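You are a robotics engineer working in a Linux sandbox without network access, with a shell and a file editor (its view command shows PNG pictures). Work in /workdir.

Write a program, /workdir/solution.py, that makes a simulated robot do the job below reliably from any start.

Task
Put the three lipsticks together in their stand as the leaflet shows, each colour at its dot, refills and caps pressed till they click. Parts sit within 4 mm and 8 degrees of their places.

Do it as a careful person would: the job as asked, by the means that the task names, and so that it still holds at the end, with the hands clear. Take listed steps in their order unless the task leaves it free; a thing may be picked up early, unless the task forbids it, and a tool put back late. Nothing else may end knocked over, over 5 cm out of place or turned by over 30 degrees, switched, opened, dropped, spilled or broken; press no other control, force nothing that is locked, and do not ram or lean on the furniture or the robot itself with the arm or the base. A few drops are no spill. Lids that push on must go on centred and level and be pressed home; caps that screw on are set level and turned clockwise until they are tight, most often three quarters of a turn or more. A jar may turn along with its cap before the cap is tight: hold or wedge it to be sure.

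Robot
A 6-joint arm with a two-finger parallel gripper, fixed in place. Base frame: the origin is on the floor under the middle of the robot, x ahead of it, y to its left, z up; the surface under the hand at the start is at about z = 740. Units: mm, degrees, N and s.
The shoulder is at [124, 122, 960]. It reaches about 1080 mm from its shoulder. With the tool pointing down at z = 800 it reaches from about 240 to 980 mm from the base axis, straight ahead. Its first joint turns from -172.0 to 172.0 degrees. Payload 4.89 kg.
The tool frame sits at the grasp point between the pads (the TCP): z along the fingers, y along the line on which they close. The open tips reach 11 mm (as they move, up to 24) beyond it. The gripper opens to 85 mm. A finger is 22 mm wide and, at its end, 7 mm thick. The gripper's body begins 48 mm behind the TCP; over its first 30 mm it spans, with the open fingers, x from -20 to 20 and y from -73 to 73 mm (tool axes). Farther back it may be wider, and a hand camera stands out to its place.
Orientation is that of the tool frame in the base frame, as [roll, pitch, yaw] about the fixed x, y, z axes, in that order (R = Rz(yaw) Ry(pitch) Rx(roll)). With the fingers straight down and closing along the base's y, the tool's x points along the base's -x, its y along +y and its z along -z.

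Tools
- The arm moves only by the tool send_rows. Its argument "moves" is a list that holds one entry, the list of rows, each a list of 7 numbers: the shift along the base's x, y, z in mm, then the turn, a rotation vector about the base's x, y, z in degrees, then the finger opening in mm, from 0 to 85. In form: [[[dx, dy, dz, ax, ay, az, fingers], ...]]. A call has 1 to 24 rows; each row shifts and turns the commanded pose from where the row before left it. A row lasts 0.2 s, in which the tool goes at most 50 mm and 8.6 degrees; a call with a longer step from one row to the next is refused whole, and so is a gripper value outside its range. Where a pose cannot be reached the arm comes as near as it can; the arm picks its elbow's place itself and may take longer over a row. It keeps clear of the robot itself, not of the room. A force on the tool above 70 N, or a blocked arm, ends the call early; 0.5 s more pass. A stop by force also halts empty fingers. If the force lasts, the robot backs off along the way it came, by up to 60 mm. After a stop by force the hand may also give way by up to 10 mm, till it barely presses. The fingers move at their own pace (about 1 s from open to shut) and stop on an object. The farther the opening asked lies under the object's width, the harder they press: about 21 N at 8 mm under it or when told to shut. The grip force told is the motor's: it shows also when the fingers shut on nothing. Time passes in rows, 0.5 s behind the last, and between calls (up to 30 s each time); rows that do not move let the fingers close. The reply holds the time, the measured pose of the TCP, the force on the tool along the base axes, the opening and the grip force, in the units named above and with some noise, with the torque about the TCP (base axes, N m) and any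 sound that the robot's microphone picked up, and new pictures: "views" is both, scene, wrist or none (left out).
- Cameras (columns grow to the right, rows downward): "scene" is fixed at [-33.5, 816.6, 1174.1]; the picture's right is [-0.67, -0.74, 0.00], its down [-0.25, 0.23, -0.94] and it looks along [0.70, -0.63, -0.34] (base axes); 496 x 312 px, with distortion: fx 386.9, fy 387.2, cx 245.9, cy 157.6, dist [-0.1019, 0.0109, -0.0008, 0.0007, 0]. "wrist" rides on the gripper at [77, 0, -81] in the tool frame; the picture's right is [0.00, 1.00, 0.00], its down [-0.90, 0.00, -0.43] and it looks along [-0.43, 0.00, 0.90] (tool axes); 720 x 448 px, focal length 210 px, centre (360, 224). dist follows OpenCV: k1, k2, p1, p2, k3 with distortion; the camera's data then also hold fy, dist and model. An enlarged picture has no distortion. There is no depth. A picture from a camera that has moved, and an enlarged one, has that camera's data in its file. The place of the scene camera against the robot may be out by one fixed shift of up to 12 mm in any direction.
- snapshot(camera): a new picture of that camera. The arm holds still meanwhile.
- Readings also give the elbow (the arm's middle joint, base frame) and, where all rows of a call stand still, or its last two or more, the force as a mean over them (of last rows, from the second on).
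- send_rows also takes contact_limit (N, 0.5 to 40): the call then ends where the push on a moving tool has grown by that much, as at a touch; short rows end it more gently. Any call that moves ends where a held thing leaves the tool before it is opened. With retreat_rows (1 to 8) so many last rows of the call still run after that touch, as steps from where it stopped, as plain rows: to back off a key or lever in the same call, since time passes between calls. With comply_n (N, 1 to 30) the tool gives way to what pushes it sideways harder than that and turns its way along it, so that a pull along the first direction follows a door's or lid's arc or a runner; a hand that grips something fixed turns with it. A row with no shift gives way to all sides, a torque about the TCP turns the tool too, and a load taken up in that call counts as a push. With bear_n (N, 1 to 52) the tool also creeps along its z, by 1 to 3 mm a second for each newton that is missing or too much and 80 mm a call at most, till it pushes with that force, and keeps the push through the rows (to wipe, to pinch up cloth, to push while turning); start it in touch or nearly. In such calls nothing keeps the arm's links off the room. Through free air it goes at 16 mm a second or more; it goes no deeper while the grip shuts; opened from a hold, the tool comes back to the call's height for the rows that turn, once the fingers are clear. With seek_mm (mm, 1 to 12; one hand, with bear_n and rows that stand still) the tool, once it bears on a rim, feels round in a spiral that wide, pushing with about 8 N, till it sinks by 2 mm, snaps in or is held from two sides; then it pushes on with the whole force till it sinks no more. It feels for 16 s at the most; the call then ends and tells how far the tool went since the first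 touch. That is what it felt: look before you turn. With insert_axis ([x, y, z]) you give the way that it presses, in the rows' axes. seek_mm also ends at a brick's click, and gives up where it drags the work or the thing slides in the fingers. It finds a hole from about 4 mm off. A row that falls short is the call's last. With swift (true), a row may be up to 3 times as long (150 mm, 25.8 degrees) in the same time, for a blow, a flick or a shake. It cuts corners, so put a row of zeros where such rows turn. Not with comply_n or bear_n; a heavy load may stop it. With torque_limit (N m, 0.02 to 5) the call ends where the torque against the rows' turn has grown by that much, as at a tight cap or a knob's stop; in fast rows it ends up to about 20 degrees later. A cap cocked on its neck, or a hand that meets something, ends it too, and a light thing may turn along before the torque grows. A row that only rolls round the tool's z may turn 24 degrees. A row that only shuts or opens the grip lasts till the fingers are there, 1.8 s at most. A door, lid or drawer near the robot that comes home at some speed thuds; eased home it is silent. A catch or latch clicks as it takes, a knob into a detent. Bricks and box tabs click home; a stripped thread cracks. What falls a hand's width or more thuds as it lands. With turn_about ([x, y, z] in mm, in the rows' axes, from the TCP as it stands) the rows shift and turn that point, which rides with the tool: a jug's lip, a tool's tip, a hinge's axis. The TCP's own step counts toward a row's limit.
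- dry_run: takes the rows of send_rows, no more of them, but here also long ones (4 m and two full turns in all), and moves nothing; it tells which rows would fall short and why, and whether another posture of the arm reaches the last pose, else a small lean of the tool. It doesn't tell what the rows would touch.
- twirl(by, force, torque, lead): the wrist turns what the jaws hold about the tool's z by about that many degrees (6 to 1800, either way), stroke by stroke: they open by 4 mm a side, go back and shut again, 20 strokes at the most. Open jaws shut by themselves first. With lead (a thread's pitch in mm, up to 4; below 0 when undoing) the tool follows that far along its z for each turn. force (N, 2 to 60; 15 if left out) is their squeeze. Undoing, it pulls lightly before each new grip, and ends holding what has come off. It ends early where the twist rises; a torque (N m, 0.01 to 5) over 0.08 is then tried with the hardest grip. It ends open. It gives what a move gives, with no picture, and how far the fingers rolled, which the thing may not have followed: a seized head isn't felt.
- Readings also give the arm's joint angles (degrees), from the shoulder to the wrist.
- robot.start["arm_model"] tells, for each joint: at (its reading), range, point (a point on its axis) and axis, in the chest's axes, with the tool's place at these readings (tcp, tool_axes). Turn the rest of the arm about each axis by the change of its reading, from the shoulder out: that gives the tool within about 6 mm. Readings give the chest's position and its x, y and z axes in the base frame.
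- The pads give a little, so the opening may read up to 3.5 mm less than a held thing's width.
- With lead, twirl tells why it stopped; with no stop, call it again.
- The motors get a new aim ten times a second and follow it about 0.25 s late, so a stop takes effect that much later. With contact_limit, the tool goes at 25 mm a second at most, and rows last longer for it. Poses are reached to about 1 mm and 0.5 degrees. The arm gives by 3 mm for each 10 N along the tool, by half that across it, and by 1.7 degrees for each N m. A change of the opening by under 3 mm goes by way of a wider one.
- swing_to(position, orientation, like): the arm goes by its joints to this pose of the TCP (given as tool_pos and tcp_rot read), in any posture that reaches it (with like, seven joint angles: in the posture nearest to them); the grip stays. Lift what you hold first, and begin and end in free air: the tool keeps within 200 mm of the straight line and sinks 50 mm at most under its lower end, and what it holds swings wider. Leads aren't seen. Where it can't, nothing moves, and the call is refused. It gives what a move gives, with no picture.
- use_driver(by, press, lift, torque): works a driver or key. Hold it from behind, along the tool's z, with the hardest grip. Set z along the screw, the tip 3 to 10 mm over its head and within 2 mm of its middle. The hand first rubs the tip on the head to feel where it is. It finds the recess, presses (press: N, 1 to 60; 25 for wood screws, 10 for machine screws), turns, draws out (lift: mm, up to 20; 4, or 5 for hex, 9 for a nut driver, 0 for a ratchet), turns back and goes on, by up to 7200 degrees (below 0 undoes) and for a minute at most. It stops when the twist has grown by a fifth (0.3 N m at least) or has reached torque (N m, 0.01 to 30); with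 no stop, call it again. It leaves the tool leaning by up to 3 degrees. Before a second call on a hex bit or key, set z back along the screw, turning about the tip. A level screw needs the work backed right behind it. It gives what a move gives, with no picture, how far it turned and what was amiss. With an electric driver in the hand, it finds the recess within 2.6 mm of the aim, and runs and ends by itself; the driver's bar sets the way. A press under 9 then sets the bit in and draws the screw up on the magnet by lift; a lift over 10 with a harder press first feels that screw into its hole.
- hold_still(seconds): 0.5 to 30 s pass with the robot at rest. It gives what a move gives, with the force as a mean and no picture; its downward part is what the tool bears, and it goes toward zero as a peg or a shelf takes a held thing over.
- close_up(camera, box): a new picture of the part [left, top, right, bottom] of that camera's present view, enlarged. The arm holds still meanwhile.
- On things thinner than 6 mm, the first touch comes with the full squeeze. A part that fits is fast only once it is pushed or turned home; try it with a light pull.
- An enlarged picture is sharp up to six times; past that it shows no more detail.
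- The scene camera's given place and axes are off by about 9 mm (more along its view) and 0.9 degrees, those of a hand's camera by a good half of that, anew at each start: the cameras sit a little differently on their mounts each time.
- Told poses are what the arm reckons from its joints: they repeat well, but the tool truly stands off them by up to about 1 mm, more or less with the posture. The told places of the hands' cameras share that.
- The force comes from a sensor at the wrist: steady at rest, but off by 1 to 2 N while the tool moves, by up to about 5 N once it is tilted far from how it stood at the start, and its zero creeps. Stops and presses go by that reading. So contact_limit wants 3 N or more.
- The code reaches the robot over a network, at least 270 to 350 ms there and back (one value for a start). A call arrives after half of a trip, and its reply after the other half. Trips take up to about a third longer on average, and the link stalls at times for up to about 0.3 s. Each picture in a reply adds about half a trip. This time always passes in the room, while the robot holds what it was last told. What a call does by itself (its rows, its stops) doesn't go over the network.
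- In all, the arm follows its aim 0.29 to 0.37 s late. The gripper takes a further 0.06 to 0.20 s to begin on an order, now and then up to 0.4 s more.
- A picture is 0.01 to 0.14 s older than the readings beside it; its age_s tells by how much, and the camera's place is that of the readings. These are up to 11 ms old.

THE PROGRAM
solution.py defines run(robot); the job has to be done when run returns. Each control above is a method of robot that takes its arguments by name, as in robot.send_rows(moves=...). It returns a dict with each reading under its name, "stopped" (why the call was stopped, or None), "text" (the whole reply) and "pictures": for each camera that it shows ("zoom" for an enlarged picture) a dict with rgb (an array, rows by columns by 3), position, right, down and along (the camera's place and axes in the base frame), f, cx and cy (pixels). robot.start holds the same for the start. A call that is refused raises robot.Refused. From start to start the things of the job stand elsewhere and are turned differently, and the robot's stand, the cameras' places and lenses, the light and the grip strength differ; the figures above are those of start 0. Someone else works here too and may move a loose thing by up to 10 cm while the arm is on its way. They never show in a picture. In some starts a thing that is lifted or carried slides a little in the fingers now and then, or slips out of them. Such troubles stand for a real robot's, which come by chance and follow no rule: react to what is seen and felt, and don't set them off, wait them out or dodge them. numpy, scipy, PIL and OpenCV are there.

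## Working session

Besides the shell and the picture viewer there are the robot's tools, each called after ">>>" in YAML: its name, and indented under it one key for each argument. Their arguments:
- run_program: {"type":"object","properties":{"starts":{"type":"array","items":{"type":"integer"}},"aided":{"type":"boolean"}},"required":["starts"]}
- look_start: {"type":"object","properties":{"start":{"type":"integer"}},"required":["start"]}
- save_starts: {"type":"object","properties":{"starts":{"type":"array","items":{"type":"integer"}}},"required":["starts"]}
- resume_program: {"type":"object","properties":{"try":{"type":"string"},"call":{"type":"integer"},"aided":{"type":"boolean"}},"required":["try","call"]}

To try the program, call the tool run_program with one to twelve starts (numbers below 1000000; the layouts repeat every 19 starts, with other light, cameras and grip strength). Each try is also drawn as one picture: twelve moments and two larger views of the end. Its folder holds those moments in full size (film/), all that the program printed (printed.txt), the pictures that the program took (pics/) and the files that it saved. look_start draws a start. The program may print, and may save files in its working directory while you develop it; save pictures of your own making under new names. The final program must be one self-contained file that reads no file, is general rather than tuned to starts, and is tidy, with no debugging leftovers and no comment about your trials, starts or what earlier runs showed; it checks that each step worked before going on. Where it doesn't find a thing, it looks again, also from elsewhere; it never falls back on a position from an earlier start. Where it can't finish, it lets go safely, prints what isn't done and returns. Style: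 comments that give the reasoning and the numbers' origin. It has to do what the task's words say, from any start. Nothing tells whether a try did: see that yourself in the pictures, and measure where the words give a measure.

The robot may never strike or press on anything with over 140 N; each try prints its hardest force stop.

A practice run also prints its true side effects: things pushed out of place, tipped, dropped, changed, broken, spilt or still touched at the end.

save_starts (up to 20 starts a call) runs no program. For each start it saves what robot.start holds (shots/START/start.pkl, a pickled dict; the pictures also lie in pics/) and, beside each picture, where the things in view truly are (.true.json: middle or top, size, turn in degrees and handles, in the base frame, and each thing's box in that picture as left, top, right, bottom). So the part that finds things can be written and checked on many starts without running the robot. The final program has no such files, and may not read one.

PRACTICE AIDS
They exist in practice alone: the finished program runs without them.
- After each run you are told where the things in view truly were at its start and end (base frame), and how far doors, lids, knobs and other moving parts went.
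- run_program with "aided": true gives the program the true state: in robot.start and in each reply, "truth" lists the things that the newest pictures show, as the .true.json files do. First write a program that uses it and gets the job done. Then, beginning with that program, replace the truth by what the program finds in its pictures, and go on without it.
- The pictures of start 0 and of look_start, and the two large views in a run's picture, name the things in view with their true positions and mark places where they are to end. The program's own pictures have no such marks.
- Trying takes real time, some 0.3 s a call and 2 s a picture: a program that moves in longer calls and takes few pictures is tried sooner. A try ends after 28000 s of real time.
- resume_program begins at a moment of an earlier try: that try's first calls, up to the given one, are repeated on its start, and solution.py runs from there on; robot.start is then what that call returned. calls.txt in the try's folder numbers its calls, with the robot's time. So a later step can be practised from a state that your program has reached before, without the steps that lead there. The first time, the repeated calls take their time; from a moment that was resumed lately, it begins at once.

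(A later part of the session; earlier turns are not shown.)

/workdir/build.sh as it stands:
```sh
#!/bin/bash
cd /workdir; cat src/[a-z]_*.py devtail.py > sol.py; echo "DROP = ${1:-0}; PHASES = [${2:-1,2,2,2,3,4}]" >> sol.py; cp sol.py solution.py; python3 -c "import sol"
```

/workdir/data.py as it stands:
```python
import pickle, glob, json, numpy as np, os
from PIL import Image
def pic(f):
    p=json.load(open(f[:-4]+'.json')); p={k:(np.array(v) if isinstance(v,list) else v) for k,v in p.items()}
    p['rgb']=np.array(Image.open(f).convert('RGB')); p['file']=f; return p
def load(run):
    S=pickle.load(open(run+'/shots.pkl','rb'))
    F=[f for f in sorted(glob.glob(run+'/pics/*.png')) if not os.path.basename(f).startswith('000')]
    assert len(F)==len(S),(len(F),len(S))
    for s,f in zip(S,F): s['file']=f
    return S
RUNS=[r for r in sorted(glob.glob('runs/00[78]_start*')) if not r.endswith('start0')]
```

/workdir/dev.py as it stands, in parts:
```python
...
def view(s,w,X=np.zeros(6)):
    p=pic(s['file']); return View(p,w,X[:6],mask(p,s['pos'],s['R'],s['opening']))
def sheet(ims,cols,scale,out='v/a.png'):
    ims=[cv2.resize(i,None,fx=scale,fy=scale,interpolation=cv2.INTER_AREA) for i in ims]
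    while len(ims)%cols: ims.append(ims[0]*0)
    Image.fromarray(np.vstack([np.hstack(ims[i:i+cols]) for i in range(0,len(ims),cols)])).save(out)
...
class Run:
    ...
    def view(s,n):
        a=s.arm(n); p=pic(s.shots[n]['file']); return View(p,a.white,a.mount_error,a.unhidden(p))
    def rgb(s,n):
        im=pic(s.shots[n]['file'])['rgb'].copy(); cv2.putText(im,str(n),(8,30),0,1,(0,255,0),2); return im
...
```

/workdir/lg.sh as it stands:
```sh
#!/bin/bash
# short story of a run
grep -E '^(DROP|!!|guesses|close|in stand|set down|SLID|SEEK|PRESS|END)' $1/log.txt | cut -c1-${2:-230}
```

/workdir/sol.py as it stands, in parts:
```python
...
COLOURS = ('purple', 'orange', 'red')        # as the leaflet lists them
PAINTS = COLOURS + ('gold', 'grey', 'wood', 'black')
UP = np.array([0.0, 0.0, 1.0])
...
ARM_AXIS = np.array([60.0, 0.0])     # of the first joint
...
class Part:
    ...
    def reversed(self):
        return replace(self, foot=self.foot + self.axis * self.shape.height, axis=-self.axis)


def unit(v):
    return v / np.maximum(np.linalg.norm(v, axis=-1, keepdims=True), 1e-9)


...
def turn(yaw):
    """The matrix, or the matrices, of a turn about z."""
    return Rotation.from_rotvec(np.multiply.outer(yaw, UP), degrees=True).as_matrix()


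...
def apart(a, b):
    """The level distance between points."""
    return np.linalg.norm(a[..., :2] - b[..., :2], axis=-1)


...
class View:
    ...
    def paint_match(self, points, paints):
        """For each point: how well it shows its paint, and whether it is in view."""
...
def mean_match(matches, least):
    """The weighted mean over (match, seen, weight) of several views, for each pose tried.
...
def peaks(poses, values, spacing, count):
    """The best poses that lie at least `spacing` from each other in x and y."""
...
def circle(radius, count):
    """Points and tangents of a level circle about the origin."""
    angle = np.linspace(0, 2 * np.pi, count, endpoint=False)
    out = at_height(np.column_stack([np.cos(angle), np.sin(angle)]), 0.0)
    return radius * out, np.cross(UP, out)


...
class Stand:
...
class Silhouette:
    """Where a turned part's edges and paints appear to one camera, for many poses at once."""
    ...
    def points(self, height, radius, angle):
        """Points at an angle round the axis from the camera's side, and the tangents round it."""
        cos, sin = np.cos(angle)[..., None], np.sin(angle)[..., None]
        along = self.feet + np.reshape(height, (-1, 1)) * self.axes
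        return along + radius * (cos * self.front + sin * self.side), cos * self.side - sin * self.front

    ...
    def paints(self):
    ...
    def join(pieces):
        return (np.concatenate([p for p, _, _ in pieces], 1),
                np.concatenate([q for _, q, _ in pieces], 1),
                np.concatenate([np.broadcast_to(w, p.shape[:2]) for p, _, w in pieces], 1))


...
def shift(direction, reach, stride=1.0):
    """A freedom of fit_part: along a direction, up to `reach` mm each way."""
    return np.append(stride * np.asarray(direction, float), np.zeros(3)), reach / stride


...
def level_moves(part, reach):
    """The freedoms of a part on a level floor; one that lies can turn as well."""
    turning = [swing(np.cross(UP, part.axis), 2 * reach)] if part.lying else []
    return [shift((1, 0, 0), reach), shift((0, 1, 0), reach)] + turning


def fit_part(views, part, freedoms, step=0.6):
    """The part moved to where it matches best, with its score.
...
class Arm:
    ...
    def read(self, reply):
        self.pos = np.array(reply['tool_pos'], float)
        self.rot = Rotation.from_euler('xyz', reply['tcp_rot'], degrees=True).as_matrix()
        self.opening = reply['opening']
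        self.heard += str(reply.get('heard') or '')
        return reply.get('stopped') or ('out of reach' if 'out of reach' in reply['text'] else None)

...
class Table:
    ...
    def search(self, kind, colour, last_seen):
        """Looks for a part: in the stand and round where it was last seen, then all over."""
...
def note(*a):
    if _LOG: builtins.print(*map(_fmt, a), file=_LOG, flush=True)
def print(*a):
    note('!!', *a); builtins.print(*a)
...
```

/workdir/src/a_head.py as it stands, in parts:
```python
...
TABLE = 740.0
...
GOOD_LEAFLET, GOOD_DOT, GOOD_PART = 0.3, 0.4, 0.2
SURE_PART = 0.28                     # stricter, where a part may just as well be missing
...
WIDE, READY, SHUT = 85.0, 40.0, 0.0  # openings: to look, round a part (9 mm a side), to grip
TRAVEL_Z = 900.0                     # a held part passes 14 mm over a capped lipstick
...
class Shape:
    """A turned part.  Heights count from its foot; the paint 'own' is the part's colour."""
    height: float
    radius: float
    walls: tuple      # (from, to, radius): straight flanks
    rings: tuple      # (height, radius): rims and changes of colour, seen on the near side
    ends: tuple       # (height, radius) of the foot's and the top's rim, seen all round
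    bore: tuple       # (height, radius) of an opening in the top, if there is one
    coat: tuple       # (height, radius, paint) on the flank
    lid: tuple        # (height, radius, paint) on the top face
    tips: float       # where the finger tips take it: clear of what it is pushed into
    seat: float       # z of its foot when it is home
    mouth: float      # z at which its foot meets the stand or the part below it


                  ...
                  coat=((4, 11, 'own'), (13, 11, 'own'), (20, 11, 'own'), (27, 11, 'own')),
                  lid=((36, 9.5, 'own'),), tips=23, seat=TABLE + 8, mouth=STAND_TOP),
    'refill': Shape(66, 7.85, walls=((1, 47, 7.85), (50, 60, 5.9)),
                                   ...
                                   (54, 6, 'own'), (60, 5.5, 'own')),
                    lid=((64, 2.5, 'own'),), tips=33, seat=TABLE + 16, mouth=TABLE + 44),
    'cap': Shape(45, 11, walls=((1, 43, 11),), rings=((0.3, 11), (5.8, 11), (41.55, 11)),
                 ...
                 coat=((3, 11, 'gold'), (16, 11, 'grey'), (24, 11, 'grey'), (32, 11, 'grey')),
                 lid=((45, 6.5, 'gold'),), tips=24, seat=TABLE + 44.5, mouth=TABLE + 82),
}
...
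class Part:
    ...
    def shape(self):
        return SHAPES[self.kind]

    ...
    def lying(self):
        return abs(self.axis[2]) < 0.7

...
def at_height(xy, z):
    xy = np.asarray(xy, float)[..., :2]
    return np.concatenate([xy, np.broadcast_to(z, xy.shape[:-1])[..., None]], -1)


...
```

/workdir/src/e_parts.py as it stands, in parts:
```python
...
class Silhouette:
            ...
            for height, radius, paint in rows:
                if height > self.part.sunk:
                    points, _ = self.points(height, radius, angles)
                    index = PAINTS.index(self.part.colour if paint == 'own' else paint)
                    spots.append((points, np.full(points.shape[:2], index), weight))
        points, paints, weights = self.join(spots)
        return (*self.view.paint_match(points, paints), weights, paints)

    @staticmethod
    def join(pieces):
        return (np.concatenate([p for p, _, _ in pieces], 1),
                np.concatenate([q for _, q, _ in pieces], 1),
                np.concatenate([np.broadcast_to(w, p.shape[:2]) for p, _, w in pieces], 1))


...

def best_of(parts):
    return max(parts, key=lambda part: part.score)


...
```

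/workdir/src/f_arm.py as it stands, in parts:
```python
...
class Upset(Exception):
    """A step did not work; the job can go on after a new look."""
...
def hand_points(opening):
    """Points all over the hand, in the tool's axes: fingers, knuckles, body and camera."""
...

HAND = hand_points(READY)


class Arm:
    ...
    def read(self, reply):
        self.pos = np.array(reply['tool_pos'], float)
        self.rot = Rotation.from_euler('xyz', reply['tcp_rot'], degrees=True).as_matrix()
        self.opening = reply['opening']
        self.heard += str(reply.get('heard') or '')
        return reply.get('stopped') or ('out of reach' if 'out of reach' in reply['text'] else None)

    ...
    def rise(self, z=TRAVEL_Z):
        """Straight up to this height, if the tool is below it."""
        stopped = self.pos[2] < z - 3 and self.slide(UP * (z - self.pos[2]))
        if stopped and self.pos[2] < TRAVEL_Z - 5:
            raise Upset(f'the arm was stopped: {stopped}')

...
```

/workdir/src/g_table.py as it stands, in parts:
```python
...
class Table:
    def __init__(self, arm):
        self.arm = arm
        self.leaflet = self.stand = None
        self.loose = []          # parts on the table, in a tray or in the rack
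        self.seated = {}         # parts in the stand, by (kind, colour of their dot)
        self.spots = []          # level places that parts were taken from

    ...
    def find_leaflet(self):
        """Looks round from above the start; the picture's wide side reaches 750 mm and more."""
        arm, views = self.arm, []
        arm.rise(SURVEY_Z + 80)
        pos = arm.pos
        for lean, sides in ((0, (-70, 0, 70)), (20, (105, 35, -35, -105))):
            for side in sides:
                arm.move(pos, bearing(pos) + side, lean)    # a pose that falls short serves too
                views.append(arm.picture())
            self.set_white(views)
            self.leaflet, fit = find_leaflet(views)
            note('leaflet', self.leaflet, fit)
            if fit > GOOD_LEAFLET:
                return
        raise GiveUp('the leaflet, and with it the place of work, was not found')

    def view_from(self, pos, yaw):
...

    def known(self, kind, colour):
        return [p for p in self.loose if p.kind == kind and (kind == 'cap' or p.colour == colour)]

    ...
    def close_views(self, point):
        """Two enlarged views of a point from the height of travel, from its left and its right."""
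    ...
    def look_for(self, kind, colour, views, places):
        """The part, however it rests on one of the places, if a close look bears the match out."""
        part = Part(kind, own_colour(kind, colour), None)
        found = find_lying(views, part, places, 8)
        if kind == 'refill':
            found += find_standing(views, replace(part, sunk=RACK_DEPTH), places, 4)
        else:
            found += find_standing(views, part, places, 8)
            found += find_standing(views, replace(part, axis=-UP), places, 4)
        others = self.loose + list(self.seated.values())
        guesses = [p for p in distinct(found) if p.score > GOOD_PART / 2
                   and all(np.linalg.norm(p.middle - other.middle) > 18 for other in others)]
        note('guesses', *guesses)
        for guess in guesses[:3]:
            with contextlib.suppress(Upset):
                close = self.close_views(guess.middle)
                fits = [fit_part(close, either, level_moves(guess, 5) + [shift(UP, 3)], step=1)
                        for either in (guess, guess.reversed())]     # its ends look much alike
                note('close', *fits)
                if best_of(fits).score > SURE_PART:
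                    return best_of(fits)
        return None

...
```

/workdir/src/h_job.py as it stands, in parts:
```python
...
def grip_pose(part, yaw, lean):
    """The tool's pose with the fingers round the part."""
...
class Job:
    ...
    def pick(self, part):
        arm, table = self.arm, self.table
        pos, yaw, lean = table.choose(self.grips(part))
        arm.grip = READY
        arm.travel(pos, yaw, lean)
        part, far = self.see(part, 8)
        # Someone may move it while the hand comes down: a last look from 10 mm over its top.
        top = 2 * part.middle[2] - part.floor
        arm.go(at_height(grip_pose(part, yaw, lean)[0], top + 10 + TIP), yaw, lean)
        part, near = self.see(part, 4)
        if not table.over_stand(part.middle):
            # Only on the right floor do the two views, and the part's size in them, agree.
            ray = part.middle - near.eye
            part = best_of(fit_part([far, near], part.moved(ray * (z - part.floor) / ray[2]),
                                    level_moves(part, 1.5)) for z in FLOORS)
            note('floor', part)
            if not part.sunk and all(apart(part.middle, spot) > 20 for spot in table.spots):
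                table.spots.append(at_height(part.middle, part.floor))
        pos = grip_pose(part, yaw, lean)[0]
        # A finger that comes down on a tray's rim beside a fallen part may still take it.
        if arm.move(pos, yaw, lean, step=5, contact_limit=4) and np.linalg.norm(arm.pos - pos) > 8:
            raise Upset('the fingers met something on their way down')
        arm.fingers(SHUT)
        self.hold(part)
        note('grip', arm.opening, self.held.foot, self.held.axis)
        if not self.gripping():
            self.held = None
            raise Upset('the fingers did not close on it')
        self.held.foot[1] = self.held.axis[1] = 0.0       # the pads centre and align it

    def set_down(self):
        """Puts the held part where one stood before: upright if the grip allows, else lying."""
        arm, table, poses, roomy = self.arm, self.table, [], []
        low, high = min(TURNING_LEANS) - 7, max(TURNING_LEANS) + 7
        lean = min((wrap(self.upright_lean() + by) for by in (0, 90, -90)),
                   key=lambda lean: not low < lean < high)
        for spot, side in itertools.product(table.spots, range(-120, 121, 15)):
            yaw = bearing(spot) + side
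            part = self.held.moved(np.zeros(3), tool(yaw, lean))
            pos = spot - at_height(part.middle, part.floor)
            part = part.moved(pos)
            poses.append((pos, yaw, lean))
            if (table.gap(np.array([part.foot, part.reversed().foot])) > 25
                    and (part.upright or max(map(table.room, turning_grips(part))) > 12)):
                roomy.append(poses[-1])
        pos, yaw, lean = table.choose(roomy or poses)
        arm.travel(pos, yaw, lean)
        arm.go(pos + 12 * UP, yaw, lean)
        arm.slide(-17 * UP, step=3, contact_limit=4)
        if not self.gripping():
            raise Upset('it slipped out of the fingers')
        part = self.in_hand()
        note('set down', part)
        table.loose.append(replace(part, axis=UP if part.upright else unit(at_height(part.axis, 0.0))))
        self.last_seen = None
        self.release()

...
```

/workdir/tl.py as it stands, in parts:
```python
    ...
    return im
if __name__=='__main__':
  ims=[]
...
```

>>> run_program:
  starts: [38,39,41,42]
  aided: true

```text
start 38: the program ran to its end; ended at 931 s after 522 calls; force stops 0; side effects: none; picture: runs/020_start38/film.png
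truly, at the start (base frame, mm): lipstick stand middle [524.0, 246.0, 752.0], turned 24.0 degrees; red lipstick case middle [581.0, -105.0, 758.0], turned 40.0 degrees; orange lipstick case middle [523.0, 93.0, 758.0], turned 169.0 degrees; purple lipstick case middle [763.0, 189.0, 758.0], turned 153.0 degrees; red refill middle [719.0, 534.0, 777.0], turned 82.0 degrees; clear cap middle [508.0, 502.0, 762.0], turned 15.0 degrees; orange refill middle [711.0, 474.0, 777.0], turned 82.0 degrees; clear cap middle [509.0, 404.0, 762.0], turned 75.0 degrees; purple refill middle [727.0, 593.0, 777.0], turned 82.0 degrees; clear cap middle [688.0, 39.0, 766.0], turned -105.0 degrees; lipstick case tray middle [647.0, 37.0, 745.0], turned -84.0 degrees
truly, at the end (base frame, mm): lipstick stand middle [524.0, 246.0, 752.0], turned 24.0 degrees; red lipstick case middle [472.0, 228.0, 766.0], turned 8.0 degrees; orange lipstick case middle [522.0, 250.0, 766.0], turned -172.0 degrees; purple lipstick case middle [573.0, 273.0, 766.0], turned 51.0 degrees; red refill middle [472.0, 228.0, 789.0], turned 73.0 degrees; clear cap middle [472.0, 228.0, 807.0], turned -38.0 degrees; orange refill middle [522.0, 250.0, 789.0], turned 75.0 degrees; clear cap middle [522.0, 250.0, 807.0], turned 49.0 degrees; purple refill middle [573.0, 273.0, 789.0], turned 69.0 degrees; clear cap middle [573.0, 273.0, 807.0], turned -174.0 degrees; lipstick case tray middle [647.0, 35.0, 745.0], turned -83.0 degrees; refill tray middle [679.0, 539.0, 751.0], turned -98.0 degrees
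The case for the purple lipstick: it slipped out of the fingers.
The case for the purple lipstick: it is not where it was.
The case for the red lipstick: it slipped out of the fingers.
The cap for the purple lipstick: the arm was stopped: the held thing left the tool.
The cap for the orange lipstick: the arm was stopped: the held thing left the tool.
The cap for the red lipstick: it slipped out of the fingers.

start 39: the program ran to its end; ended at 584 s after 340 calls; force stops 0; side effects: none; picture: runs/020_start39/film.png
truly, at the start (base frame, mm): lipstick stand middle [575.0, 199.0, 752.0], turned -79.0 degrees; red lipstick case middle [697.0, 23.0, 758.0], turned -38.0 degrees; orange lipstick case middle [618.0, -92.0, 762.0], turned -16.0 degrees; purple lipstick case middle [478.0, 273.0, 758.0], turned 159.0 degrees; red refill middle [635.0, 412.0, 777.0], turned 90.0 degrees; clear cap middle [590.0, 430.0, 766.0], turned 137.0 degrees; orange refill middle [635.0, 352.0, 777.0], turned 90.0 degrees; clear cap middle [541.0, 410.0, 766.0], turned 0.0 degrees; purple refill middle [635.0, 472.0, 777.0], turned 90.0 degrees; clear cap middle [678.0, 197.0, 762.0], turned -161.0 degrees; lipstick leaflet middle [847.0, 181.0, 873.0], turned -92.0 degrees; lipstick case tray middle [569.0, -94.0, 745.0], turned -91.0 degrees; refill tray middle [595.0, 412.0, 751.0], turned -90.0 degrees
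truly, at the end (base frame, mm): lipstick stand middle [575.0, 199.0, 752.0], turned -79.0 degrees; red lipstick case middle [569.0, 255.0, 766.0], turned 16.0 degrees; orange lipstick case middle [579.0, 200.0, 766.0], turned 45.0 degrees; purple lipstick case middle [590.0, 146.0, 766.0], turned 129.0 degrees; red refill middle [569.0, 255.0, 789.0], turned 120.0 degrees; clear cap middle [579.0, 200.0, 807.0], turned 155.0 degrees; orange refill middle [579.0, 200.0, 789.0], turned 109.0 degrees; clear cap middle [590.0, 146.0, 807.0], turned -25.0 degrees; purple refill middle [590.0, 146.0, 789.0], turned 81.0 degrees; clear cap middle [569.0, 255.0, 807.0], turned -11.0 degrees; refill tray middle [595.0, 412.0, 751.0], turned -90.0 degrees; lipstick leaflet middle [847.0, 181.0, 873.0], turned -92.0 degrees; lipstick case tray middle [569.0, -94.0, 745.0], turned -91.0 degrees
The case for the purple lipstick: the arm was stopped: the held thing left the tool.
The refill for the red lipstick: it slipped out of the fingers.
The cap for the orange lipstick: it slipped out of the fingers.
The cap for the red lipstick: the arm was stopped: the held thing left the tool.

start 41: the program ran to its end; ended at 411 s after 258 calls; force stops 0; side effects: none; picture: runs/020_start41/film.png
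truly, at the start (base frame, mm): lipstick stand middle [609.0, -99.0, 752.0], turned -4.0 degrees; red lipstick case middle [467.0, -90.0, 758.0], turned -141.0 degrees; orange lipstick case middle [473.0, -397.0, 758.0], turned -129.0 degrees; purple lipstick case middle [460.0, -284.0, 758.0], turned 154.0 degrees; red refill middle [635.0, 112.0, 777.0], turned 90.0 degrees; clear cap middle [689.0, 226.0, 762.0], turned 84.0 degrees; orange refill middle [635.0, 52.0, 777.0], turned 90.0 degrees; clear cap middle [577.0, 61.0, 766.0], turned 72.0 degrees; purple refill middle [635.0, 172.0, 777.0], turned 90.0 degrees; clear cap middle [651.0, -360.0, 766.0], turned -76.0 degrees; refill tray middle [595.0, 112.0, 751.0], turned -90.0 degrees; lipstick case tray middle [605.0, -358.0, 745.0], turned -86.0 degrees; lipstick leaflet middle [850.0, -35.0, 873.0], turned -81.0 degrees
truly, at the end (base frame, mm): lipstick stand middle [609.0, -99.0, 752.0], turned -4.0 degrees; red lipstick case middle [555.0, -90.0, 766.0], turned -139.0 degrees; orange lipstick case middle [610.0, -95.0, 766.0], turned -84.0 degrees; purple lipstick case middle [664.0, -98.0, 766.0], turned -167.0 degrees; red refill middle [555.0, -90.0, 789.0], turned 68.0 degrees; clear cap middle [610.0, -95.0, 807.0], turned 51.0 degrees; orange refill middle [610.0, -95.0, 789.0], turned 53.0 degrees; clear cap middle [555.0, -90.0, 807.0], turned 55.0 degrees; purple refill middle [664.0, -98.0, 789.0], turned 34.0 degrees; clear cap middle [664.0, -98.0, 807.0], turned -54.0 degrees; refill tray middle [595.0, 112.0, 751.0], turned -90.0 degrees; lipstick leaflet middle [850.0, -35.0, 873.0], turned -81.0 degrees; lipstick case tray middle [605.0, -358.0, 745.0], turned -86.0 degrees
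The case for the orange lipstick: it is not where it was.
The refill for the orange lipstick: the arm was stopped: the held thing left the tool.
The cap for the orange lipstick: the arm was stopped: the held thing left the tool.

start 42: the program ran to its end; ended at 487 s after 277 calls; force stops 0; side effects: none; picture: runs/020_start42/film.png
truly, at the start (base frame, mm): lipstick stand middle [656.0, 220.0, 752.0], turned -95.0 degrees; red lipstick case middle [614.0, -139.0, 758.0], turned 151.0 degrees; orange lipstick case middle [660.0, -77.0, 762.0], turned 19.0 degrees; purple lipstick case middle [543.0, 284.0, 758.0], turned 131.0 degrees; red refill middle [685.0, 462.0, 777.0], turned 90.0 degrees; clear cap middle [519.0, 484.0, 762.0], turned -62.0 degrees; orange refill middle [685.0, 402.0, 777.0], turned 90.0 degrees; clear cap middle [643.0, 403.0, 766.0], turned 28.0 degrees; purple refill middle [685.0, 522.0, 777.0], turned 90.0 degrees; clear cap middle [684.0, 48.0, 766.0], turned -56.0 degrees
truly, at the end (base frame, mm): lipstick stand middle [656.0, 220.0, 752.0], turned -95.0 degrees; red lipstick case middle [665.0, 274.0, 766.0], turned -156.0 degrees; orange lipstick case middle [660.0, 219.0, 766.0], turned 50.0 degrees; purple lipstick case middle [656.0, 164.0, 766.0], turned 118.0 degrees; red refill middle [665.0, 274.0, 789.0], turned 108.0 degrees; clear cap middle [656.0, 164.0, 807.0], turned -119.0 degrees; orange refill middle [660.0, 219.0, 789.0], turned -178.0 degrees; clear cap middle [665.0, 274.0, 807.0], turned 33.0 degrees; purple refill middle [656.0, 164.0, 789.0], turned 20.0 degrees; clear cap middle [660.0, 219.0, 807.0], turned -25.0 degrees; lipstick leaflet middle [890.0, 283.0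, 873.0], turned -103.0 degrees; refill tray middle [645.0, 462.0, 751.0], turned -90.0 degrees; lipstick case tray middle [645.0, 2.0, 745.0], turned -90.0 degrees
The case for the purple lipstick: the arm was stopped: the held thing left the tool.
The case for the orange lipstick: the arm was stopped: the held thing left the tool.
The refill for the purple lipstick: the arm was stopped: the held thing left the tool.
The cap for the purple lipstick: the arm was stopped: the held thing left the tool.
```

```bash
cd /workdir; for s in 38 39 41 42; do echo == $s; ./lg.sh runs/020_start$s 200; done
```

```text
== 38
DROP ('case', 'purple') phase 1 [762.5, 188.5, 899.5] None None
!! The case for the purple lipstick: it slipped out of the fingers.
in stand < case [571.23 268.01 745.44]  s=0.15>
guesses <purple case [557.74 246.82 770.38] [0.97 0.24 0.  ] s=0.13> <purple case [579.97 266.39 761.75] [ 0.42 -0.91  0.  ] s=0.13> <purple case [587.98 248.59 797.5 ] [ 0.  0. -1.] s=0.12>
close <purple case [557.46 245.92 772.5 ] [0.98 0.2  0.  ] s=0.06> <purple case [593.42 253.26 769.44] [-0.92 -0.4   0.  ] s=0.05>
close <purple case [579.22 268.33 762.38] [ 0.43 -0.9   0.  ] s=0.07> <purple case [593.19 235.61 760.06] [-0.39  0.92  0.  ] s=0.05>
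close <purple case [585.54 243.71 792.69] [ 0.  0. -1.] s=0.06> <purple case [586.04 243.59 759.38]  s=0.03>
guesses <purple case [789.38 189.68 774.75] [ 0.  0. -1.] s=0.48> <purple case [817.73 182.16 746.75] [-0.96  0.28  0.  ] s=0.12>
close <purple case [789.38 190.05 775.19] [ 0.  0. -1.] s=0.40> <purple case [789.31 190.12 739.56]  s=0.32>
set down <purple case [767.28 205.82 762.51] [-0.26 -0.97  0.  ] s=0.54>
!! The case for the purple lipstick: it is not where it was.
guesses <purple case [756.61 177.63 752.5 ] [0.25 0.97 0.  ] s=0.39> <purple case [756.64 187.3  749.5 ]  s=0.11>
close <purple case [756.6  177.35 751.12] [0.26 0.97 0.  ] s=0.27> <purple case [764.86 208.12 750.62] [-0.26 -0.97  0.  ] s=0.37>
set down <purple case [763.64 188.97 740.92]  s=0.35>
DROP ('case', 'red') phase 1 [581.1, -104.7, 899.8] None None
!! The case for the red lipstick: it slipped out of the fingers.
in stand < case [470.67 223.69 744.56]  s=0.17>
guesses <red case [487.37 203.45 798.88] [ 0.  0. -1.] s=0.13>
close <red case [487.24 200.89 794.44] [ 0.  0. -1.] s=0.09> <red case [487.24 201.07 759.69]  s=0.04>
guesses <red case [624.6  -79.96 749.62] [-0.93 -0.37  0.  ] s=0.29>
close <red case [628.68 -78.96 750.62] [-0.94 -0.34  0.  ] s=0.25> <red case [594.89 -90.46 751.69] [0.95 0.31 0.  ] s=0.35>
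set down <red case [762.64 188.87 741.59] [-0.   -0.01  1.  ] s=0.33>
DROP ('cap', 'purple') phase 2 [622.2, 172.6, 900.0] thud None
!! The cap for the purple lipstick: the arm was stopped: the held thing left the tool.
guesses <clear cap [671.28  64.59 754.5 ] [ 0.18 -0.98  0.  ] s=0.51> <clear cap [678.72  25.45 753.38] [ 0.22 -0.98  0.  ] s=0.12> <clear cap [662.28  51.03 761.25] [0.99 0.14 0.  ] s=0.12> <clear ca
close <clear cap [671.47  64.34 754.69] [ 0.18 -0.98  0.  ] s=0.48> <clear cap [679.7   20.24 754.88] [-0.18  0.98  0.  ] s=0.45>
set down <clear cap [523.44  93.55 740.86]  s=0.59>
DROP ('cap', 'orange') phase 2 [522.6, 250.3, 899.7] None None
!! The cap for the orange lipstick: the arm was stopped: the held thing left the tool.
in stand < cap [521.78 250.13 782.12]  s=0.16>
guesses <clear cap [531.55 396.89 750.12] [-0.17 -0.99  0.  ] s=0.39> <clear cap [526.85 369.84 743.62]  s=0.14> <clear cap [602.2  243.15 776.38] [-0.39  0.92  0.  ] s=0.13> <clear cap [595.33 270.34
close <clear cap [531.3  397.2  750.81] [-0.17 -0.99  0.  ] s=0.44> <clear cap [523.27 350.67 750.88] [0.17 0.99 0.  ] s=0.36>
set down <clear cap [784.7  194.01 751.27] [-0.97 -0.26  0.  ] s=0.55>
set down <clear cap [523.69  92.7  741.24]  s=0.65>
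DROP ('cap', 'red') phase 1 [508.2, 501.7, 900.5] None None
!! The cap for the red lipstick: it slipped out of the fingers.
in stand < cap [471.86 228.03 781.81]  s=0.18>
guesses <clear cap [615.04 246.96 751.  ] [-0.39  0.92  0.  ] s=0.17> <clear cap [598.56 285.77 788.62] [ 0.  0. -1.] s=0.12> <clear cap [603.29 242.96 770.62] [-0.39  0.92  0.  ] s=0.11> <clear cap [
close <clear cap [614.81 241.1  756.38] [-0.41  0.91  0.  ] s=0.08> <clear cap [594.34 286.2  756.94] [ 0.41 -0.91  0.  ] s=0.08>
close <clear cap [600.81 283.39 783.  ] [ 0.  0. -1.] s=0.01> <clear cap [600.94 283.27 739.  ]  s=0.01>
close <clear cap [609.24 241.93 773.31] [-0.43  0.9   0.  ] s=0.13> <clear cap [589.88 286.19 769.75] [ 0.41 -0.91  0.  ] s=0.10>
guesses <clear cap [511.24 509.96 749.  ] [0.09 1.   0.  ] s=0.37> <clear cap [436.17 208.05 777.88] [0.87 0.5  0.  ] s=0.13>
close <clear cap [510.32 509.75 750.25] [0.11 0.99 0.  ] s=0.44> <clear cap [515.52 556.73 750.19] [-0.11 -0.99  0.  ] s=0.38>
set down <clear cap [501.78  88.45 750.63] [ 0.98  0.2  -0.  ] s=0.51>
set down <clear cap [762.89 188.72 741.26]  s=0.50>
END seated 9 clock 930.60 cpu 81.33
== 39
DROP ('case', 'purple') phase 2 [589.5, 145.3, 900.1] thud None
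!! The case for the purple lipstick: the arm was stopped: the held thing left the tool.
in stand < case [586.45 140.54 747.25]  s=0.10>
guesses <purple case [578.4  156.79 762.88]  s=0.32> <purple case [548.35 142.74 769.88] [0.98 0.19 0.  ] s=0.14> <purple case [573.08 140.25 766.  ] [0.56 0.83 0.  ] s=0.13>
close <purple case [577.96 156.66 763.44]  s=0.41> <purple case [577.84 156.41 799.88] [ 0.  0. -1.] s=0.25>
DROP ('refill', 'red') phase 1 [634.1, 411.3, 900.5] None None
!! The refill for the red lipstick: it slipped out of the fingers.
in stand < refill [566.84 253.9  764.  ]  s=0.11>
guesses <red refill [633.82 411.43 744.38]  s=0.48>
close <red refill [634.01 411.18 745.69]  s=0.47> <red refill [634.01 411.11 812.  ] [ 0.  0. -1.] s=0.05>
DROP ('cap', 'orange') phase 1 [588.4, 429.3, 899.9] None None
!! The cap for the orange lipstick: it slipped out of the fingers.
in stand < cap [578.35 199.91 780.12]  s=0.18>
guesses
guesses <clear cap [589.13 429.69 744.75]  s=0.46> <clear cap [591.46 220.19 769.  ] [ 0.25 -0.97  0.  ] s=0.11>
close <clear cap [589.38 429.63 743.56]  s=0.66> <clear cap [589.38 429.63 790.69] [ 0.  0. -1.] s=0.49>
DROP ('cap', 'red') phase 2 [589.6, 242.4, 900.3] thud None
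!! The cap for the red lipstick: the arm was stopped: the held thing left the tool.
in stand < cap [563.88 251.57 781.31]  s=0.15>
guesses <clear cap [654.37 217.55 751.38] [-0.73  0.69  0.  ] s=0.33>
close <clear cap [654.88 217.24 749.81] [-0.72  0.69  0.  ] s=0.53> <clear cap [621.92 248.34 750.94] [ 0.73 -0.69  0.  ] s=0.36>
set down <clear cap [496.06 284.28 750.86] [-0.84 -0.55 -0.  ] s=0.61>
set down <clear cap [615.32 -92.47 746.75]  s=0.52>
END seated 9 clock 584.10 cpu 49.04
== 41
!! The case for the orange lipstick: it is not where it was.
guesses <orange case [ 419.46 -324.56  740.25]  s=0.44>
close <orange case [ 419.59 -324.62  739.94]  s=0.57> <orange case [ 419.59 -324.62  775.81] [ 0.  0. -1.] s=0.50>
DROP ('refill', 'orange') phase 2 [609.4, -94.3, 899.5] None None
!! The refill for the orange lipstick: the arm was stopped: the held thing left the tool.
in stand < refill [609.61 -94.83 759.75]  s=0.42>
DROP ('cap', 'orange') phase 4 [610.0, -95.3, 872.5] None None
!! The cap for the orange lipstick: the arm was stopped: the held thing left the tool.
in stand < cap [609.49 -95.33 786.25]  s=0.40>
END seated 9 clock 410.50 cpu 28.82
== 42
DROP ('case', 'purple') phase 4 [655.9, 164.8, 814.5] None None
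!! The case for the purple lipstick: the arm was stopped: the held thing left the tool.
in stand < case [656.9  164.57 747.81]  s=0.58>
DROP ('case', 'orange') phase 4 [661.2, 220.0, 815.0] None None
!! The case for the orange lipstick: the arm was stopped: the held thing left the tool.
in stand < case [661.42 219.58 747.44]  s=0.54>
DROP ('refill', 'purple') phase 2 [675.8, 403.2, 900.0] None None
!! The refill for the purple lipstick: the arm was stopped: the held thing left the tool.
guesses <purple refill [811.33 454.01 748.48] [-0.78 -0.62  0.  ] s=0.50> <purple refill [824.44 465.19 747.23] [-0.76 -0.65  0.  ] s=0.15>
close <purple refill [811.31 453.03 749.16] [-0.79 -0.61  0.  ] s=0.49> <purple refill [756.97 405.02 750.66] [0.71 0.71 0.  ] s=0.06>
set down <purple refill [571.5  300.59 747.5 ] [-0.86 -0.51 -0.  ] s=0.55>
set down <purple refill [543.18 284.33 741.86]  s=0.58>
DROP ('cap', 'purple') phase 4 [655.8, 165.4, 872.1] None None
!! The cap for the purple lipstick: the arm was stopped: the held thing left the tool.
in stand < cap [656.44 164.37 785.56]  s=0.46>
END seated 9 clock 486.60 cpu 30.32
```

```bash
cd /workdir && grep -m1 -B12 '^set down' runs/020_start38/log.txt | cut -c1-170; python3 - <<'E'
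from dev import *
import re
ims=[]
for run in ('runs/020_start38','runs/020_start39'):
    R=Run(run); L=open(run+'/log.txt').read().split('\n'); last=[]
    for l in L:
        m=re.match(r'  #(\d+) clos',l)
        if m: last.append(int(m[1]))
        if l.startswith('close') and max(map(float,re.findall(r's=(0\.\d+)',l)))>.3:
            for n in last[-2:]: ims.append(R.rgb(n)[74:374,210:510].copy())
sheet(ims,5,0.85)
E
```

```text
see <purple case [790.84 190.8  775.19] [ 0.  0. -1.] s=0.43> [0.67 0.19 0.  ]
floor <purple case [789.7  190.48 776.  ] [ 0.  0. -1.] s=0.54>
  #81 send 158.40 [776.5, 186.7, 780.5] F [-0.8, -0.1, -0.4] o 40.00    {'contact_limit': 4}
  #82 send 160.20 [776.5, 186.8, 780.5] F [-0.5, -0.2, 0.0] o 21.60    
grip 21.60 [-8.6   0.29 11.58] [ 0.58 -0.    0.82]
choose -7.37 58.49 -54.80
  #83 send 161.90 [776.5, 187.0, 900.4] F [-0.6, -0.7, -1.6] o 21.60    
  #84 send 163.50 [776.6, 186.9, 900.1] F [-0.6, 0.0, -0.1] o 21.60    
  #85 send 166.70 [768.5, 210.2, 899.9] F [0.3, -0.4, 0.2] o 21.60    
  #86 send 168.80 [769.5, 210.0, 900.0] F [0.4, -0.7, 0.6] o 21.60    
  #87 send 170.80 [768.6, 210.0, 776.6] F [0.3, -1.2, 0.4] o 21.60    
  #88 send 172.10 [768.5, 210.2, 776.2] F [0.7, -0.2, 0.0] o 21.60  stopped in row 2: the force on the tool changed by as much as was aske  {'contact_limit': 4}
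set down <purple case [767.28 205.82 762.51] [-0.26 -0.97  0.  ] s=0.54>
```

View /workdir/v/a.png

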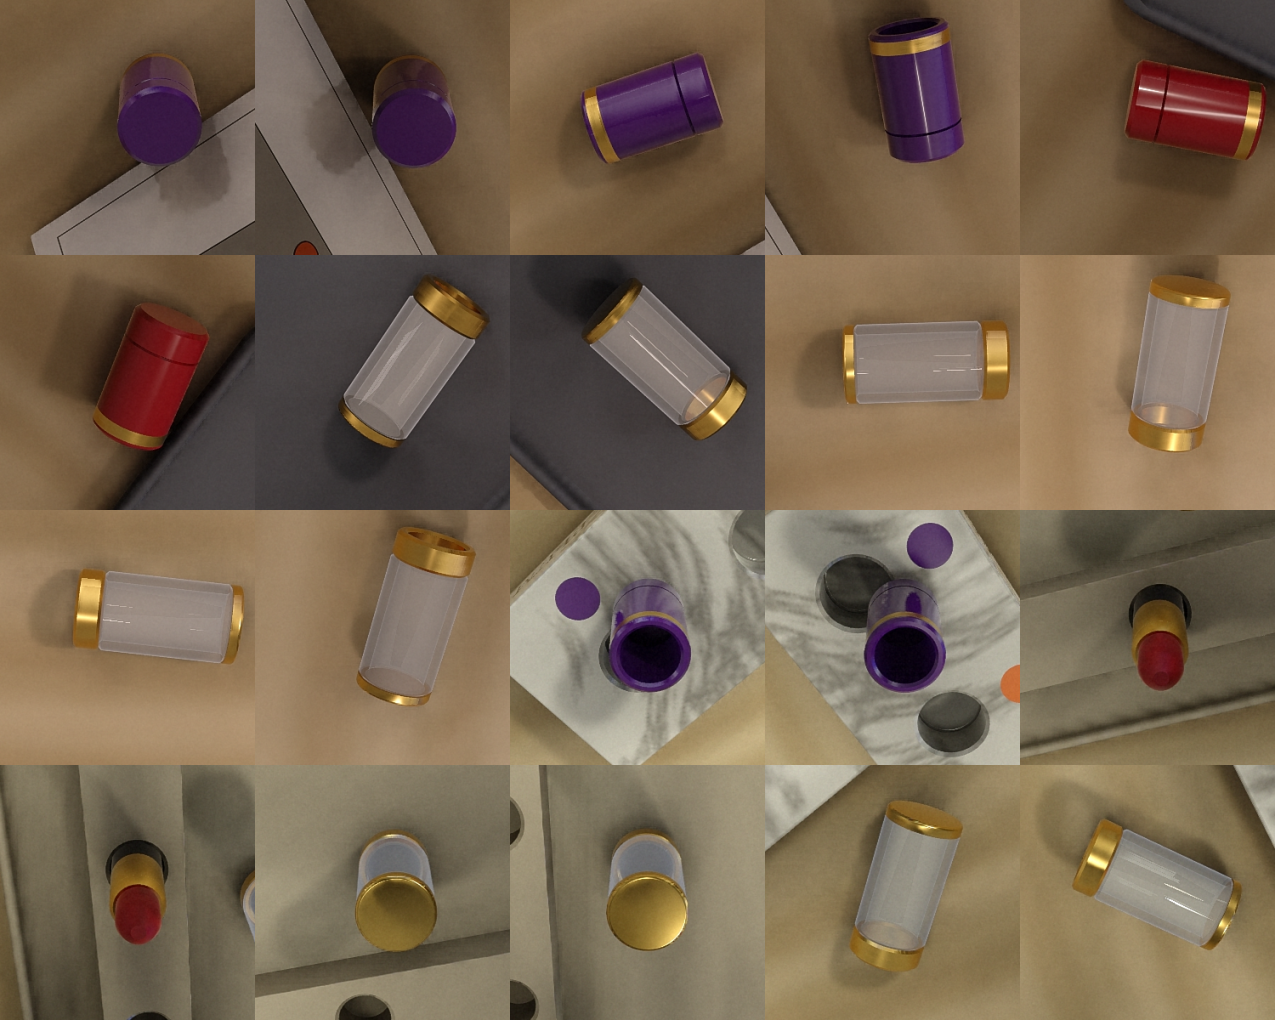

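```bash
cd /workdir && cat > flip.py <<'E'
from dev import *
import re,sys
def parse(l):
    m=re.search(r'<(\w*) (\w+) \[([^\]]*)\] (?:\[([^\]]*)\])? ?s=',l)
    ax=unit(np.array(m[4].split(),float)) if m[4] else UP.copy()
    return Part(m[2],m[1],np.array(m[3].split(),float),ax,sunk=18*(m[2]=='refill' and not m[4]))
def cases(runs):
    for run in runs:
        R=Run(run); last=[]
        for l in open(run+'/log.txt'):
            m=re.match(r'  #(\d+) clos',l)
            if m: last.append(int(m[1]))
            if l.startswith(('floor','close')):
                ps=[(float(re.search(r's=(-?\d\.\d+)',x)[1]),parse('<'+x)) for x in l.split('<')[1:]]
                s,p=max(ps,key=lambda t:t[0])
                if s>.3 and p.kind!='refill': yield run,l[:5],last[-2:],[R.view(n) for n in last[-2:]],p
def marks(views,p):
    rows={'case':((32.6,11,'gold'),(3.4,11,'own')),'cap':((4.7,11,'gold'),(40.3,11,'grey'))}[p.kind]
    out=[]
    for h,r,paint in rows:
        ms=[]
        for v in views:
            S=Silhouette(v,p,p.foot[None],p.axis); P,_=S.points(h,r,np.linspace(-.7,.7,7))
            ms.append((*v.paint_match(P,PAINTS.index('gold')),S.flank))
        out.append(mean_match(ms,.3)[0])
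    return out[0]-out[1]
if __name__=='__main__':
  rows={}
  for run,tag,ns,V,p in cases(sorted(glob.glob('runs/020_*'))+sorted(glob.glob('runs/018_*'))[:5]):
    a,b=[fit_part(V,q,level_moves(p,1.5)+[shift(UP,1.5)],.7) for q in (p,p.reversed())]
    rows.setdefault((p.kind,'lying' if p.lying else 'up' if p.upright else 'head',tag),[]).append((a.score-b.score,marks(V,a),marks(V,b)))
  for k,v in sorted(rows.items()):
    v=np.array(v); print(k,len(v)); print('   ds',np.sort(v[:,0])[:9],'\n   dm',np.sort(v[:,1]-v[:,2])[:9])
E
python3 flip.py
```

```text
('cap', 'lying', 'close') 4
   ds [0.03 0.07 0.11 0.16] 
   dm [1.49 1.62 2.   2.  ]
('cap', 'lying', 'floor') 7
   ds [0.05 0.09 0.11 0.11 0.12 0.13 0.15] 
   dm [1.36 1.42 1.55 1.56 1.85 2.   2.  ]
('cap', 'up', 'close') 1
   ds [0.18] 
   dm [-0.08]
('cap', 'up', 'floor') 32
   ds [0.13 0.13 0.14 0.14 0.15 0.16 0.16 0.16 0.16] 
   dm [-0.19 -0.05 -0.04  0.04  0.1   0.1   0.14  0.14  0.16]
('case', 'head', 'close') 1
   ds [0.08] 
   dm [0.55]
('case', 'head', 'floor') 1
   ds [0.21] 
   dm [1.96]
('case', 'lying', 'close') 2
   ds [0.07 0.12] 
   dm [1.79 1.95]
('case', 'lying', 'floor') 2
   ds [0.05 0.08] 
   dm [1.3  1.86]
('case', 'up', 'close') 2
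   ds [0.07 0.15] 
   dm [0.59 1.93]
('case', 'up', 'floor') 29
   ds [0.01 0.03 0.04 0.04 0.04 0.07 0.07 0.07 0.07] 
   dm [0.8  0.95 0.96 1.06 1.19 1.43 1.56 1.67 1.71]
```

```bash
cd /workdir && cat > spots.py <<'E'
from dev import *
import re,sys
ims=[]
for run in sorted(glob.glob('runs/018_*'))+sorted(glob.glob('runs/016_*')):
    R=Run(run); L=open(run+'/log.txt').read().split('\nstock')[0].split('\n')
    ns=[int(m[1]) for l in L if (m:=re.match(r'  #(\d+) clos',l))]
    ns=[n for n in ns if R.shots[n]['pos'][2]>1040]
    V=[R.view(n) for n in ns]
    T=Table(None); T.leaflet=R.d['leaflet']; T.stand=Stand(R.d['stand'],COLOURS)
    truth={t['name']:t for n in ns for t in R.shots[n]['truth']}
    t0=time.time()
    places=T.places()[::7]; places=places[np.abs(apart(places,ARM_AXIS)-600)<170]
    disc=np.vstack([circle(r,12)[0] for r in (15,35,55)])
    wood=mean_match([(*v.paint_match(places[:,None]+disc,PAINTS.index('wood')),1.) for v in V],1.)
    sp=peaks(places,wood-apart(places,T.stand.pose)/5000,70,8)
    def d(p,t):
        q=(p-t['centre'])@turn(t['yaw']); return max(abs(q[0])-t['size'][0]/2,abs(q[1])-t['size'][1]/2)
    print(run[5:],len(V),' '.join('%.2f/%d'%(wood[np.argmin(apart(places,p))],min(d(p,t) for k,t in truth.items() if 'tray' in k or 'stand' in k)) for p in sp))
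    im=V[0].rgb.copy(); w=(V[0].paints[...,PAINTS.index('wood')]*255).astype(np.uint8)
    if len(ims)<12: ims+= [im,np.dstack([w]*3)]
sheet(ims,4,.45)
E
python3 spots.py
```

```text
018_start28 6 1.00/64 0.99/39 1.00/124 1.00/83 1.00/61 1.00/161 1.00/51 1.00/136
018_start29 6 1.00/72 0.99/60 1.00/73 0.98/50 1.00/62 0.98/62 0.97/68 1.00/75
018_start30 6 1.00/38 1.00/60 1.00/39 1.00/53 1.00/34 1.00/54 1.00/101 0.97/52
018_start31 6 1.00/62 1.00/63 1.00/58 1.00/58 1.00/128 1.00/113 1.00/47 0.99/81
018_start32 6 1.00/55 1.00/56 0.98/50 0.98/59 1.00/54 1.00/61 1.00/104 0.99/71
018_start33 6 1.00/71 1.00/76 1.00/48 1.00/66 1.00/63 1.00/58 1.00/44 1.00/125
018_start34 6 1.00/54 1.00/56 1.00/57 1.00/120 0.99/35 1.00/35 1.00/90 1.00/67
018_start35 6 1.00/50 1.00/60 1.00/72 1.00/74 1.00/58 1.00/51 1.00/87 1.00/75
018_start36 6 1.00/53 0.99/61 1.00/48 1.00/112 1.00/52 1.00/57 1.00/117 1.00/65
018_start37 6 1.00/70 1.00/71 1.00/63 0.99/61 1.00/99 1.00/65 1.00/65 1.00/148
016_start22 6 1.00/56 1.00/64 1.00/9 1.00/41 1.00/64 0.98/19 1.00/56 0.95/25
016_start23 6 1.00/56 1.00/37 1.00/110 1.00/88 1.00/65 1.00/65 0.98/20 1.00/149
016_start24 6 1.00/61 1.00/64 1.00/57 1.00/102 1.00/130 1.00/56 1.00/39 0.98/42
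016_start25 6 1.00/69 1.00/54 1.00/71 1.00/57 1.00/60 1.00/45 1.00/51 1.00/88
016_start26 6 1.00/57 1.00/73 1.00/89 1.00/66 0.99/50 1.00/70 1.00/132 0.98/81
016_start27 6 1.00/72 1.00/71 1.00/78 1.00/62 1.00/64 0.99/90 1.00/73 0.97/37
```

View /workdir/v/a.png

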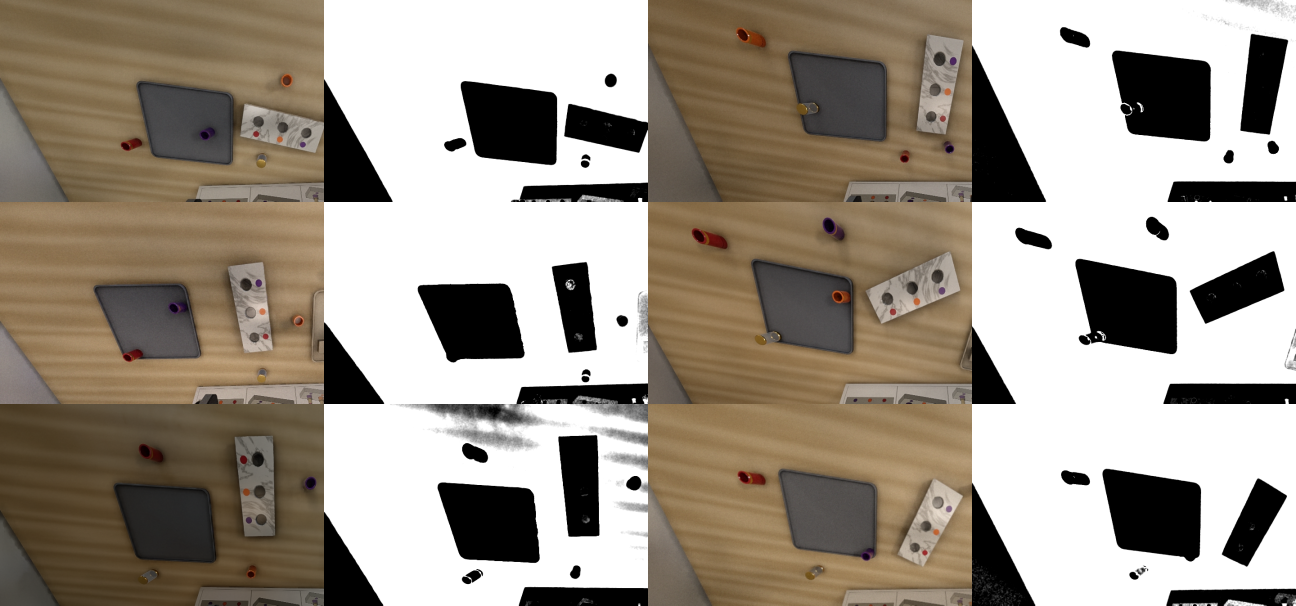

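```bash
cd /workdir && python3 - <<'E'
def sub(p,*pairs):
    s=open(p).read()
    for a,b in pairs:
        assert a in s,(p,a)
        s=s.replace(a,b)
    open(p,'w').write(s)
sub('src/a_head.py',
("    tips: float       #","    band: float       # a height that is gold, while as far from the other end it is not\n    tips: float       #"),
("lid=((36, 9.5, 'own'),), tips=23,","lid=((36, 9.5, 'own'),), band=32.6, tips=23,"),
("lid=((64, 2.5, 'own'),), tips=33, seat=TABLE + 16, mouth=TABLE + 44),","lid=((64, 2.5, 'own'),), band=44, tips=33, seat=TABLE + 16, mouth=TABLE + 44),"),
("lid=((45, 6.5, 'gold'),), tips=24,","lid=((45, 6.5, 'gold'),), band=4.7, tips=24,"))
sub('src/e_parts.py',
('''    @staticmethod
    def join''','''    def band(self):
        points, _ = self.points(self.part.shape.band, self.part.shape.radius, np.linspace(-0.7, 0.7, 7))
        return (*self.view.paint_match(points, PAINTS.index('gold')), self.flank)

    @staticmethod
    def join'''),
('''def best_of(parts):''','''def fit_either_way(views, part, freedoms, step=0.6):
    """Like fit_part, but also end for end: the outlines are much alike, the gold band is not."""
    def rating(fit):
        bands = [Silhouette(v, fit, fit.foot[None], fit.axis).band() for v in views]
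        note('way', fit, mean_match(bands, 0.3)[0])
        return fit.score + 0.2 * mean_match(bands, 0.3)[0]
    return max((fit_part(views, way, freedoms, step) for way in (part, part.reversed())), key=rating)


def best_of(parts):'''))
sub('src/f_arm.py',
("        if stopped and self.pos[2] < TRAVEL_Z - 5:","        if stopped and (stopped != OUT_OF_REACH or self.pos[2] < TRAVEL_Z - 5):"),
("('out of reach' if 'out of reach' in reply['text'] else None)","(OUT_OF_REACH if OUT_OF_REACH in reply['text'] else None)"),
("HAND = hand_points(READY)\n","HAND = hand_points(READY)\nOUT_OF_REACH = 'out of reach'        # a reply tells this in its text only\n"),
('"""Straight up to this height, if the tool is below it."""','"""Straight up to this height if the tool is below it; above TRAVEL_Z, as far as it can."""'))
sub('src/g_table.py',
("# level places that parts were taken from","# places of bare table, to set a part down on"),
('''        if fit > GOOD_LEAFLET:
            self.leaflet = pose
''','''        if fit > GOOD_LEAFLET:
            self.leaflet = pose
        self.find_spots(views)
'''),
('''    def known(self, kind, colour):''','''    def find_spots(self, views):
        """Places near the stand, within easy reach, with bare wood for 55 mm all round."""
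        places = at_height(self.places()[::7], TABLE)
        places = places[np.abs(apart(places, ARM_AXIS) - 600) < 170]
        discs = places[:, None] + np.vstack([circle(radius, 12)[0] for radius in (15, 35, 55)])
        bare = mean_match([(*v.paint_match(discs, PAINTS.index('wood')), 1.0) for v in views], 1.0)
        for part in self.loose:
            if part.kind == 'refill':      # their tray, up to 130 mm off, looks much like wood
                bare[apart(places, part.foot) < 175] -= 0.2
        self.spots = peaks(places, bare - apart(places, self.stand.pose) / 5000, 70, 6)

    def known(self, kind, colour):'''),
('''                close = self.close_views(guess.middle)
                fits = [fit_part(close, either, level_moves(guess, 5) + [shift(UP, 3)], step=1)
                        for either in (guess, guess.reversed())]     # its ends look much alike
                note('close', *fits)
                if best_of(fits).score > SURE_PART:
                    return best_of(fits)
''','''                fit = fit_either_way(self.close_views(guess.middle), guess,
                                     level_moves(guess, 5) + [shift(UP, 3)], step=1)
                note('close', fit)
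                if fit.score > SURE_PART:
                    return fit
'''))
sub('src/h_job.py',
('''            if not part.sunk and all(apart(part.middle, spot) > 20 for spot in table.spots):
                table.spots.append(at_height(part.middle, part.floor))
''',''),
('''        pos = grip_pose(part, yaw, lean)[0]
        # A finger''','''        if fit_either_way([far, near], part, level_moves(part, 1.5)).axis @ part.axis < 0:
            raise Upset('it is the other way round')
        pos = grip_pose(part, yaw, lean)[0]
        # A finger'''),
('"""Puts the held part where one stood before: upright if the grip allows, else lying."""','"""Puts the held part on bare table: upright if the grip allows, else lying."""'))
E
./build.sh 0.4 1,2,2,2,2,2,3
```

```text
(no output)
```

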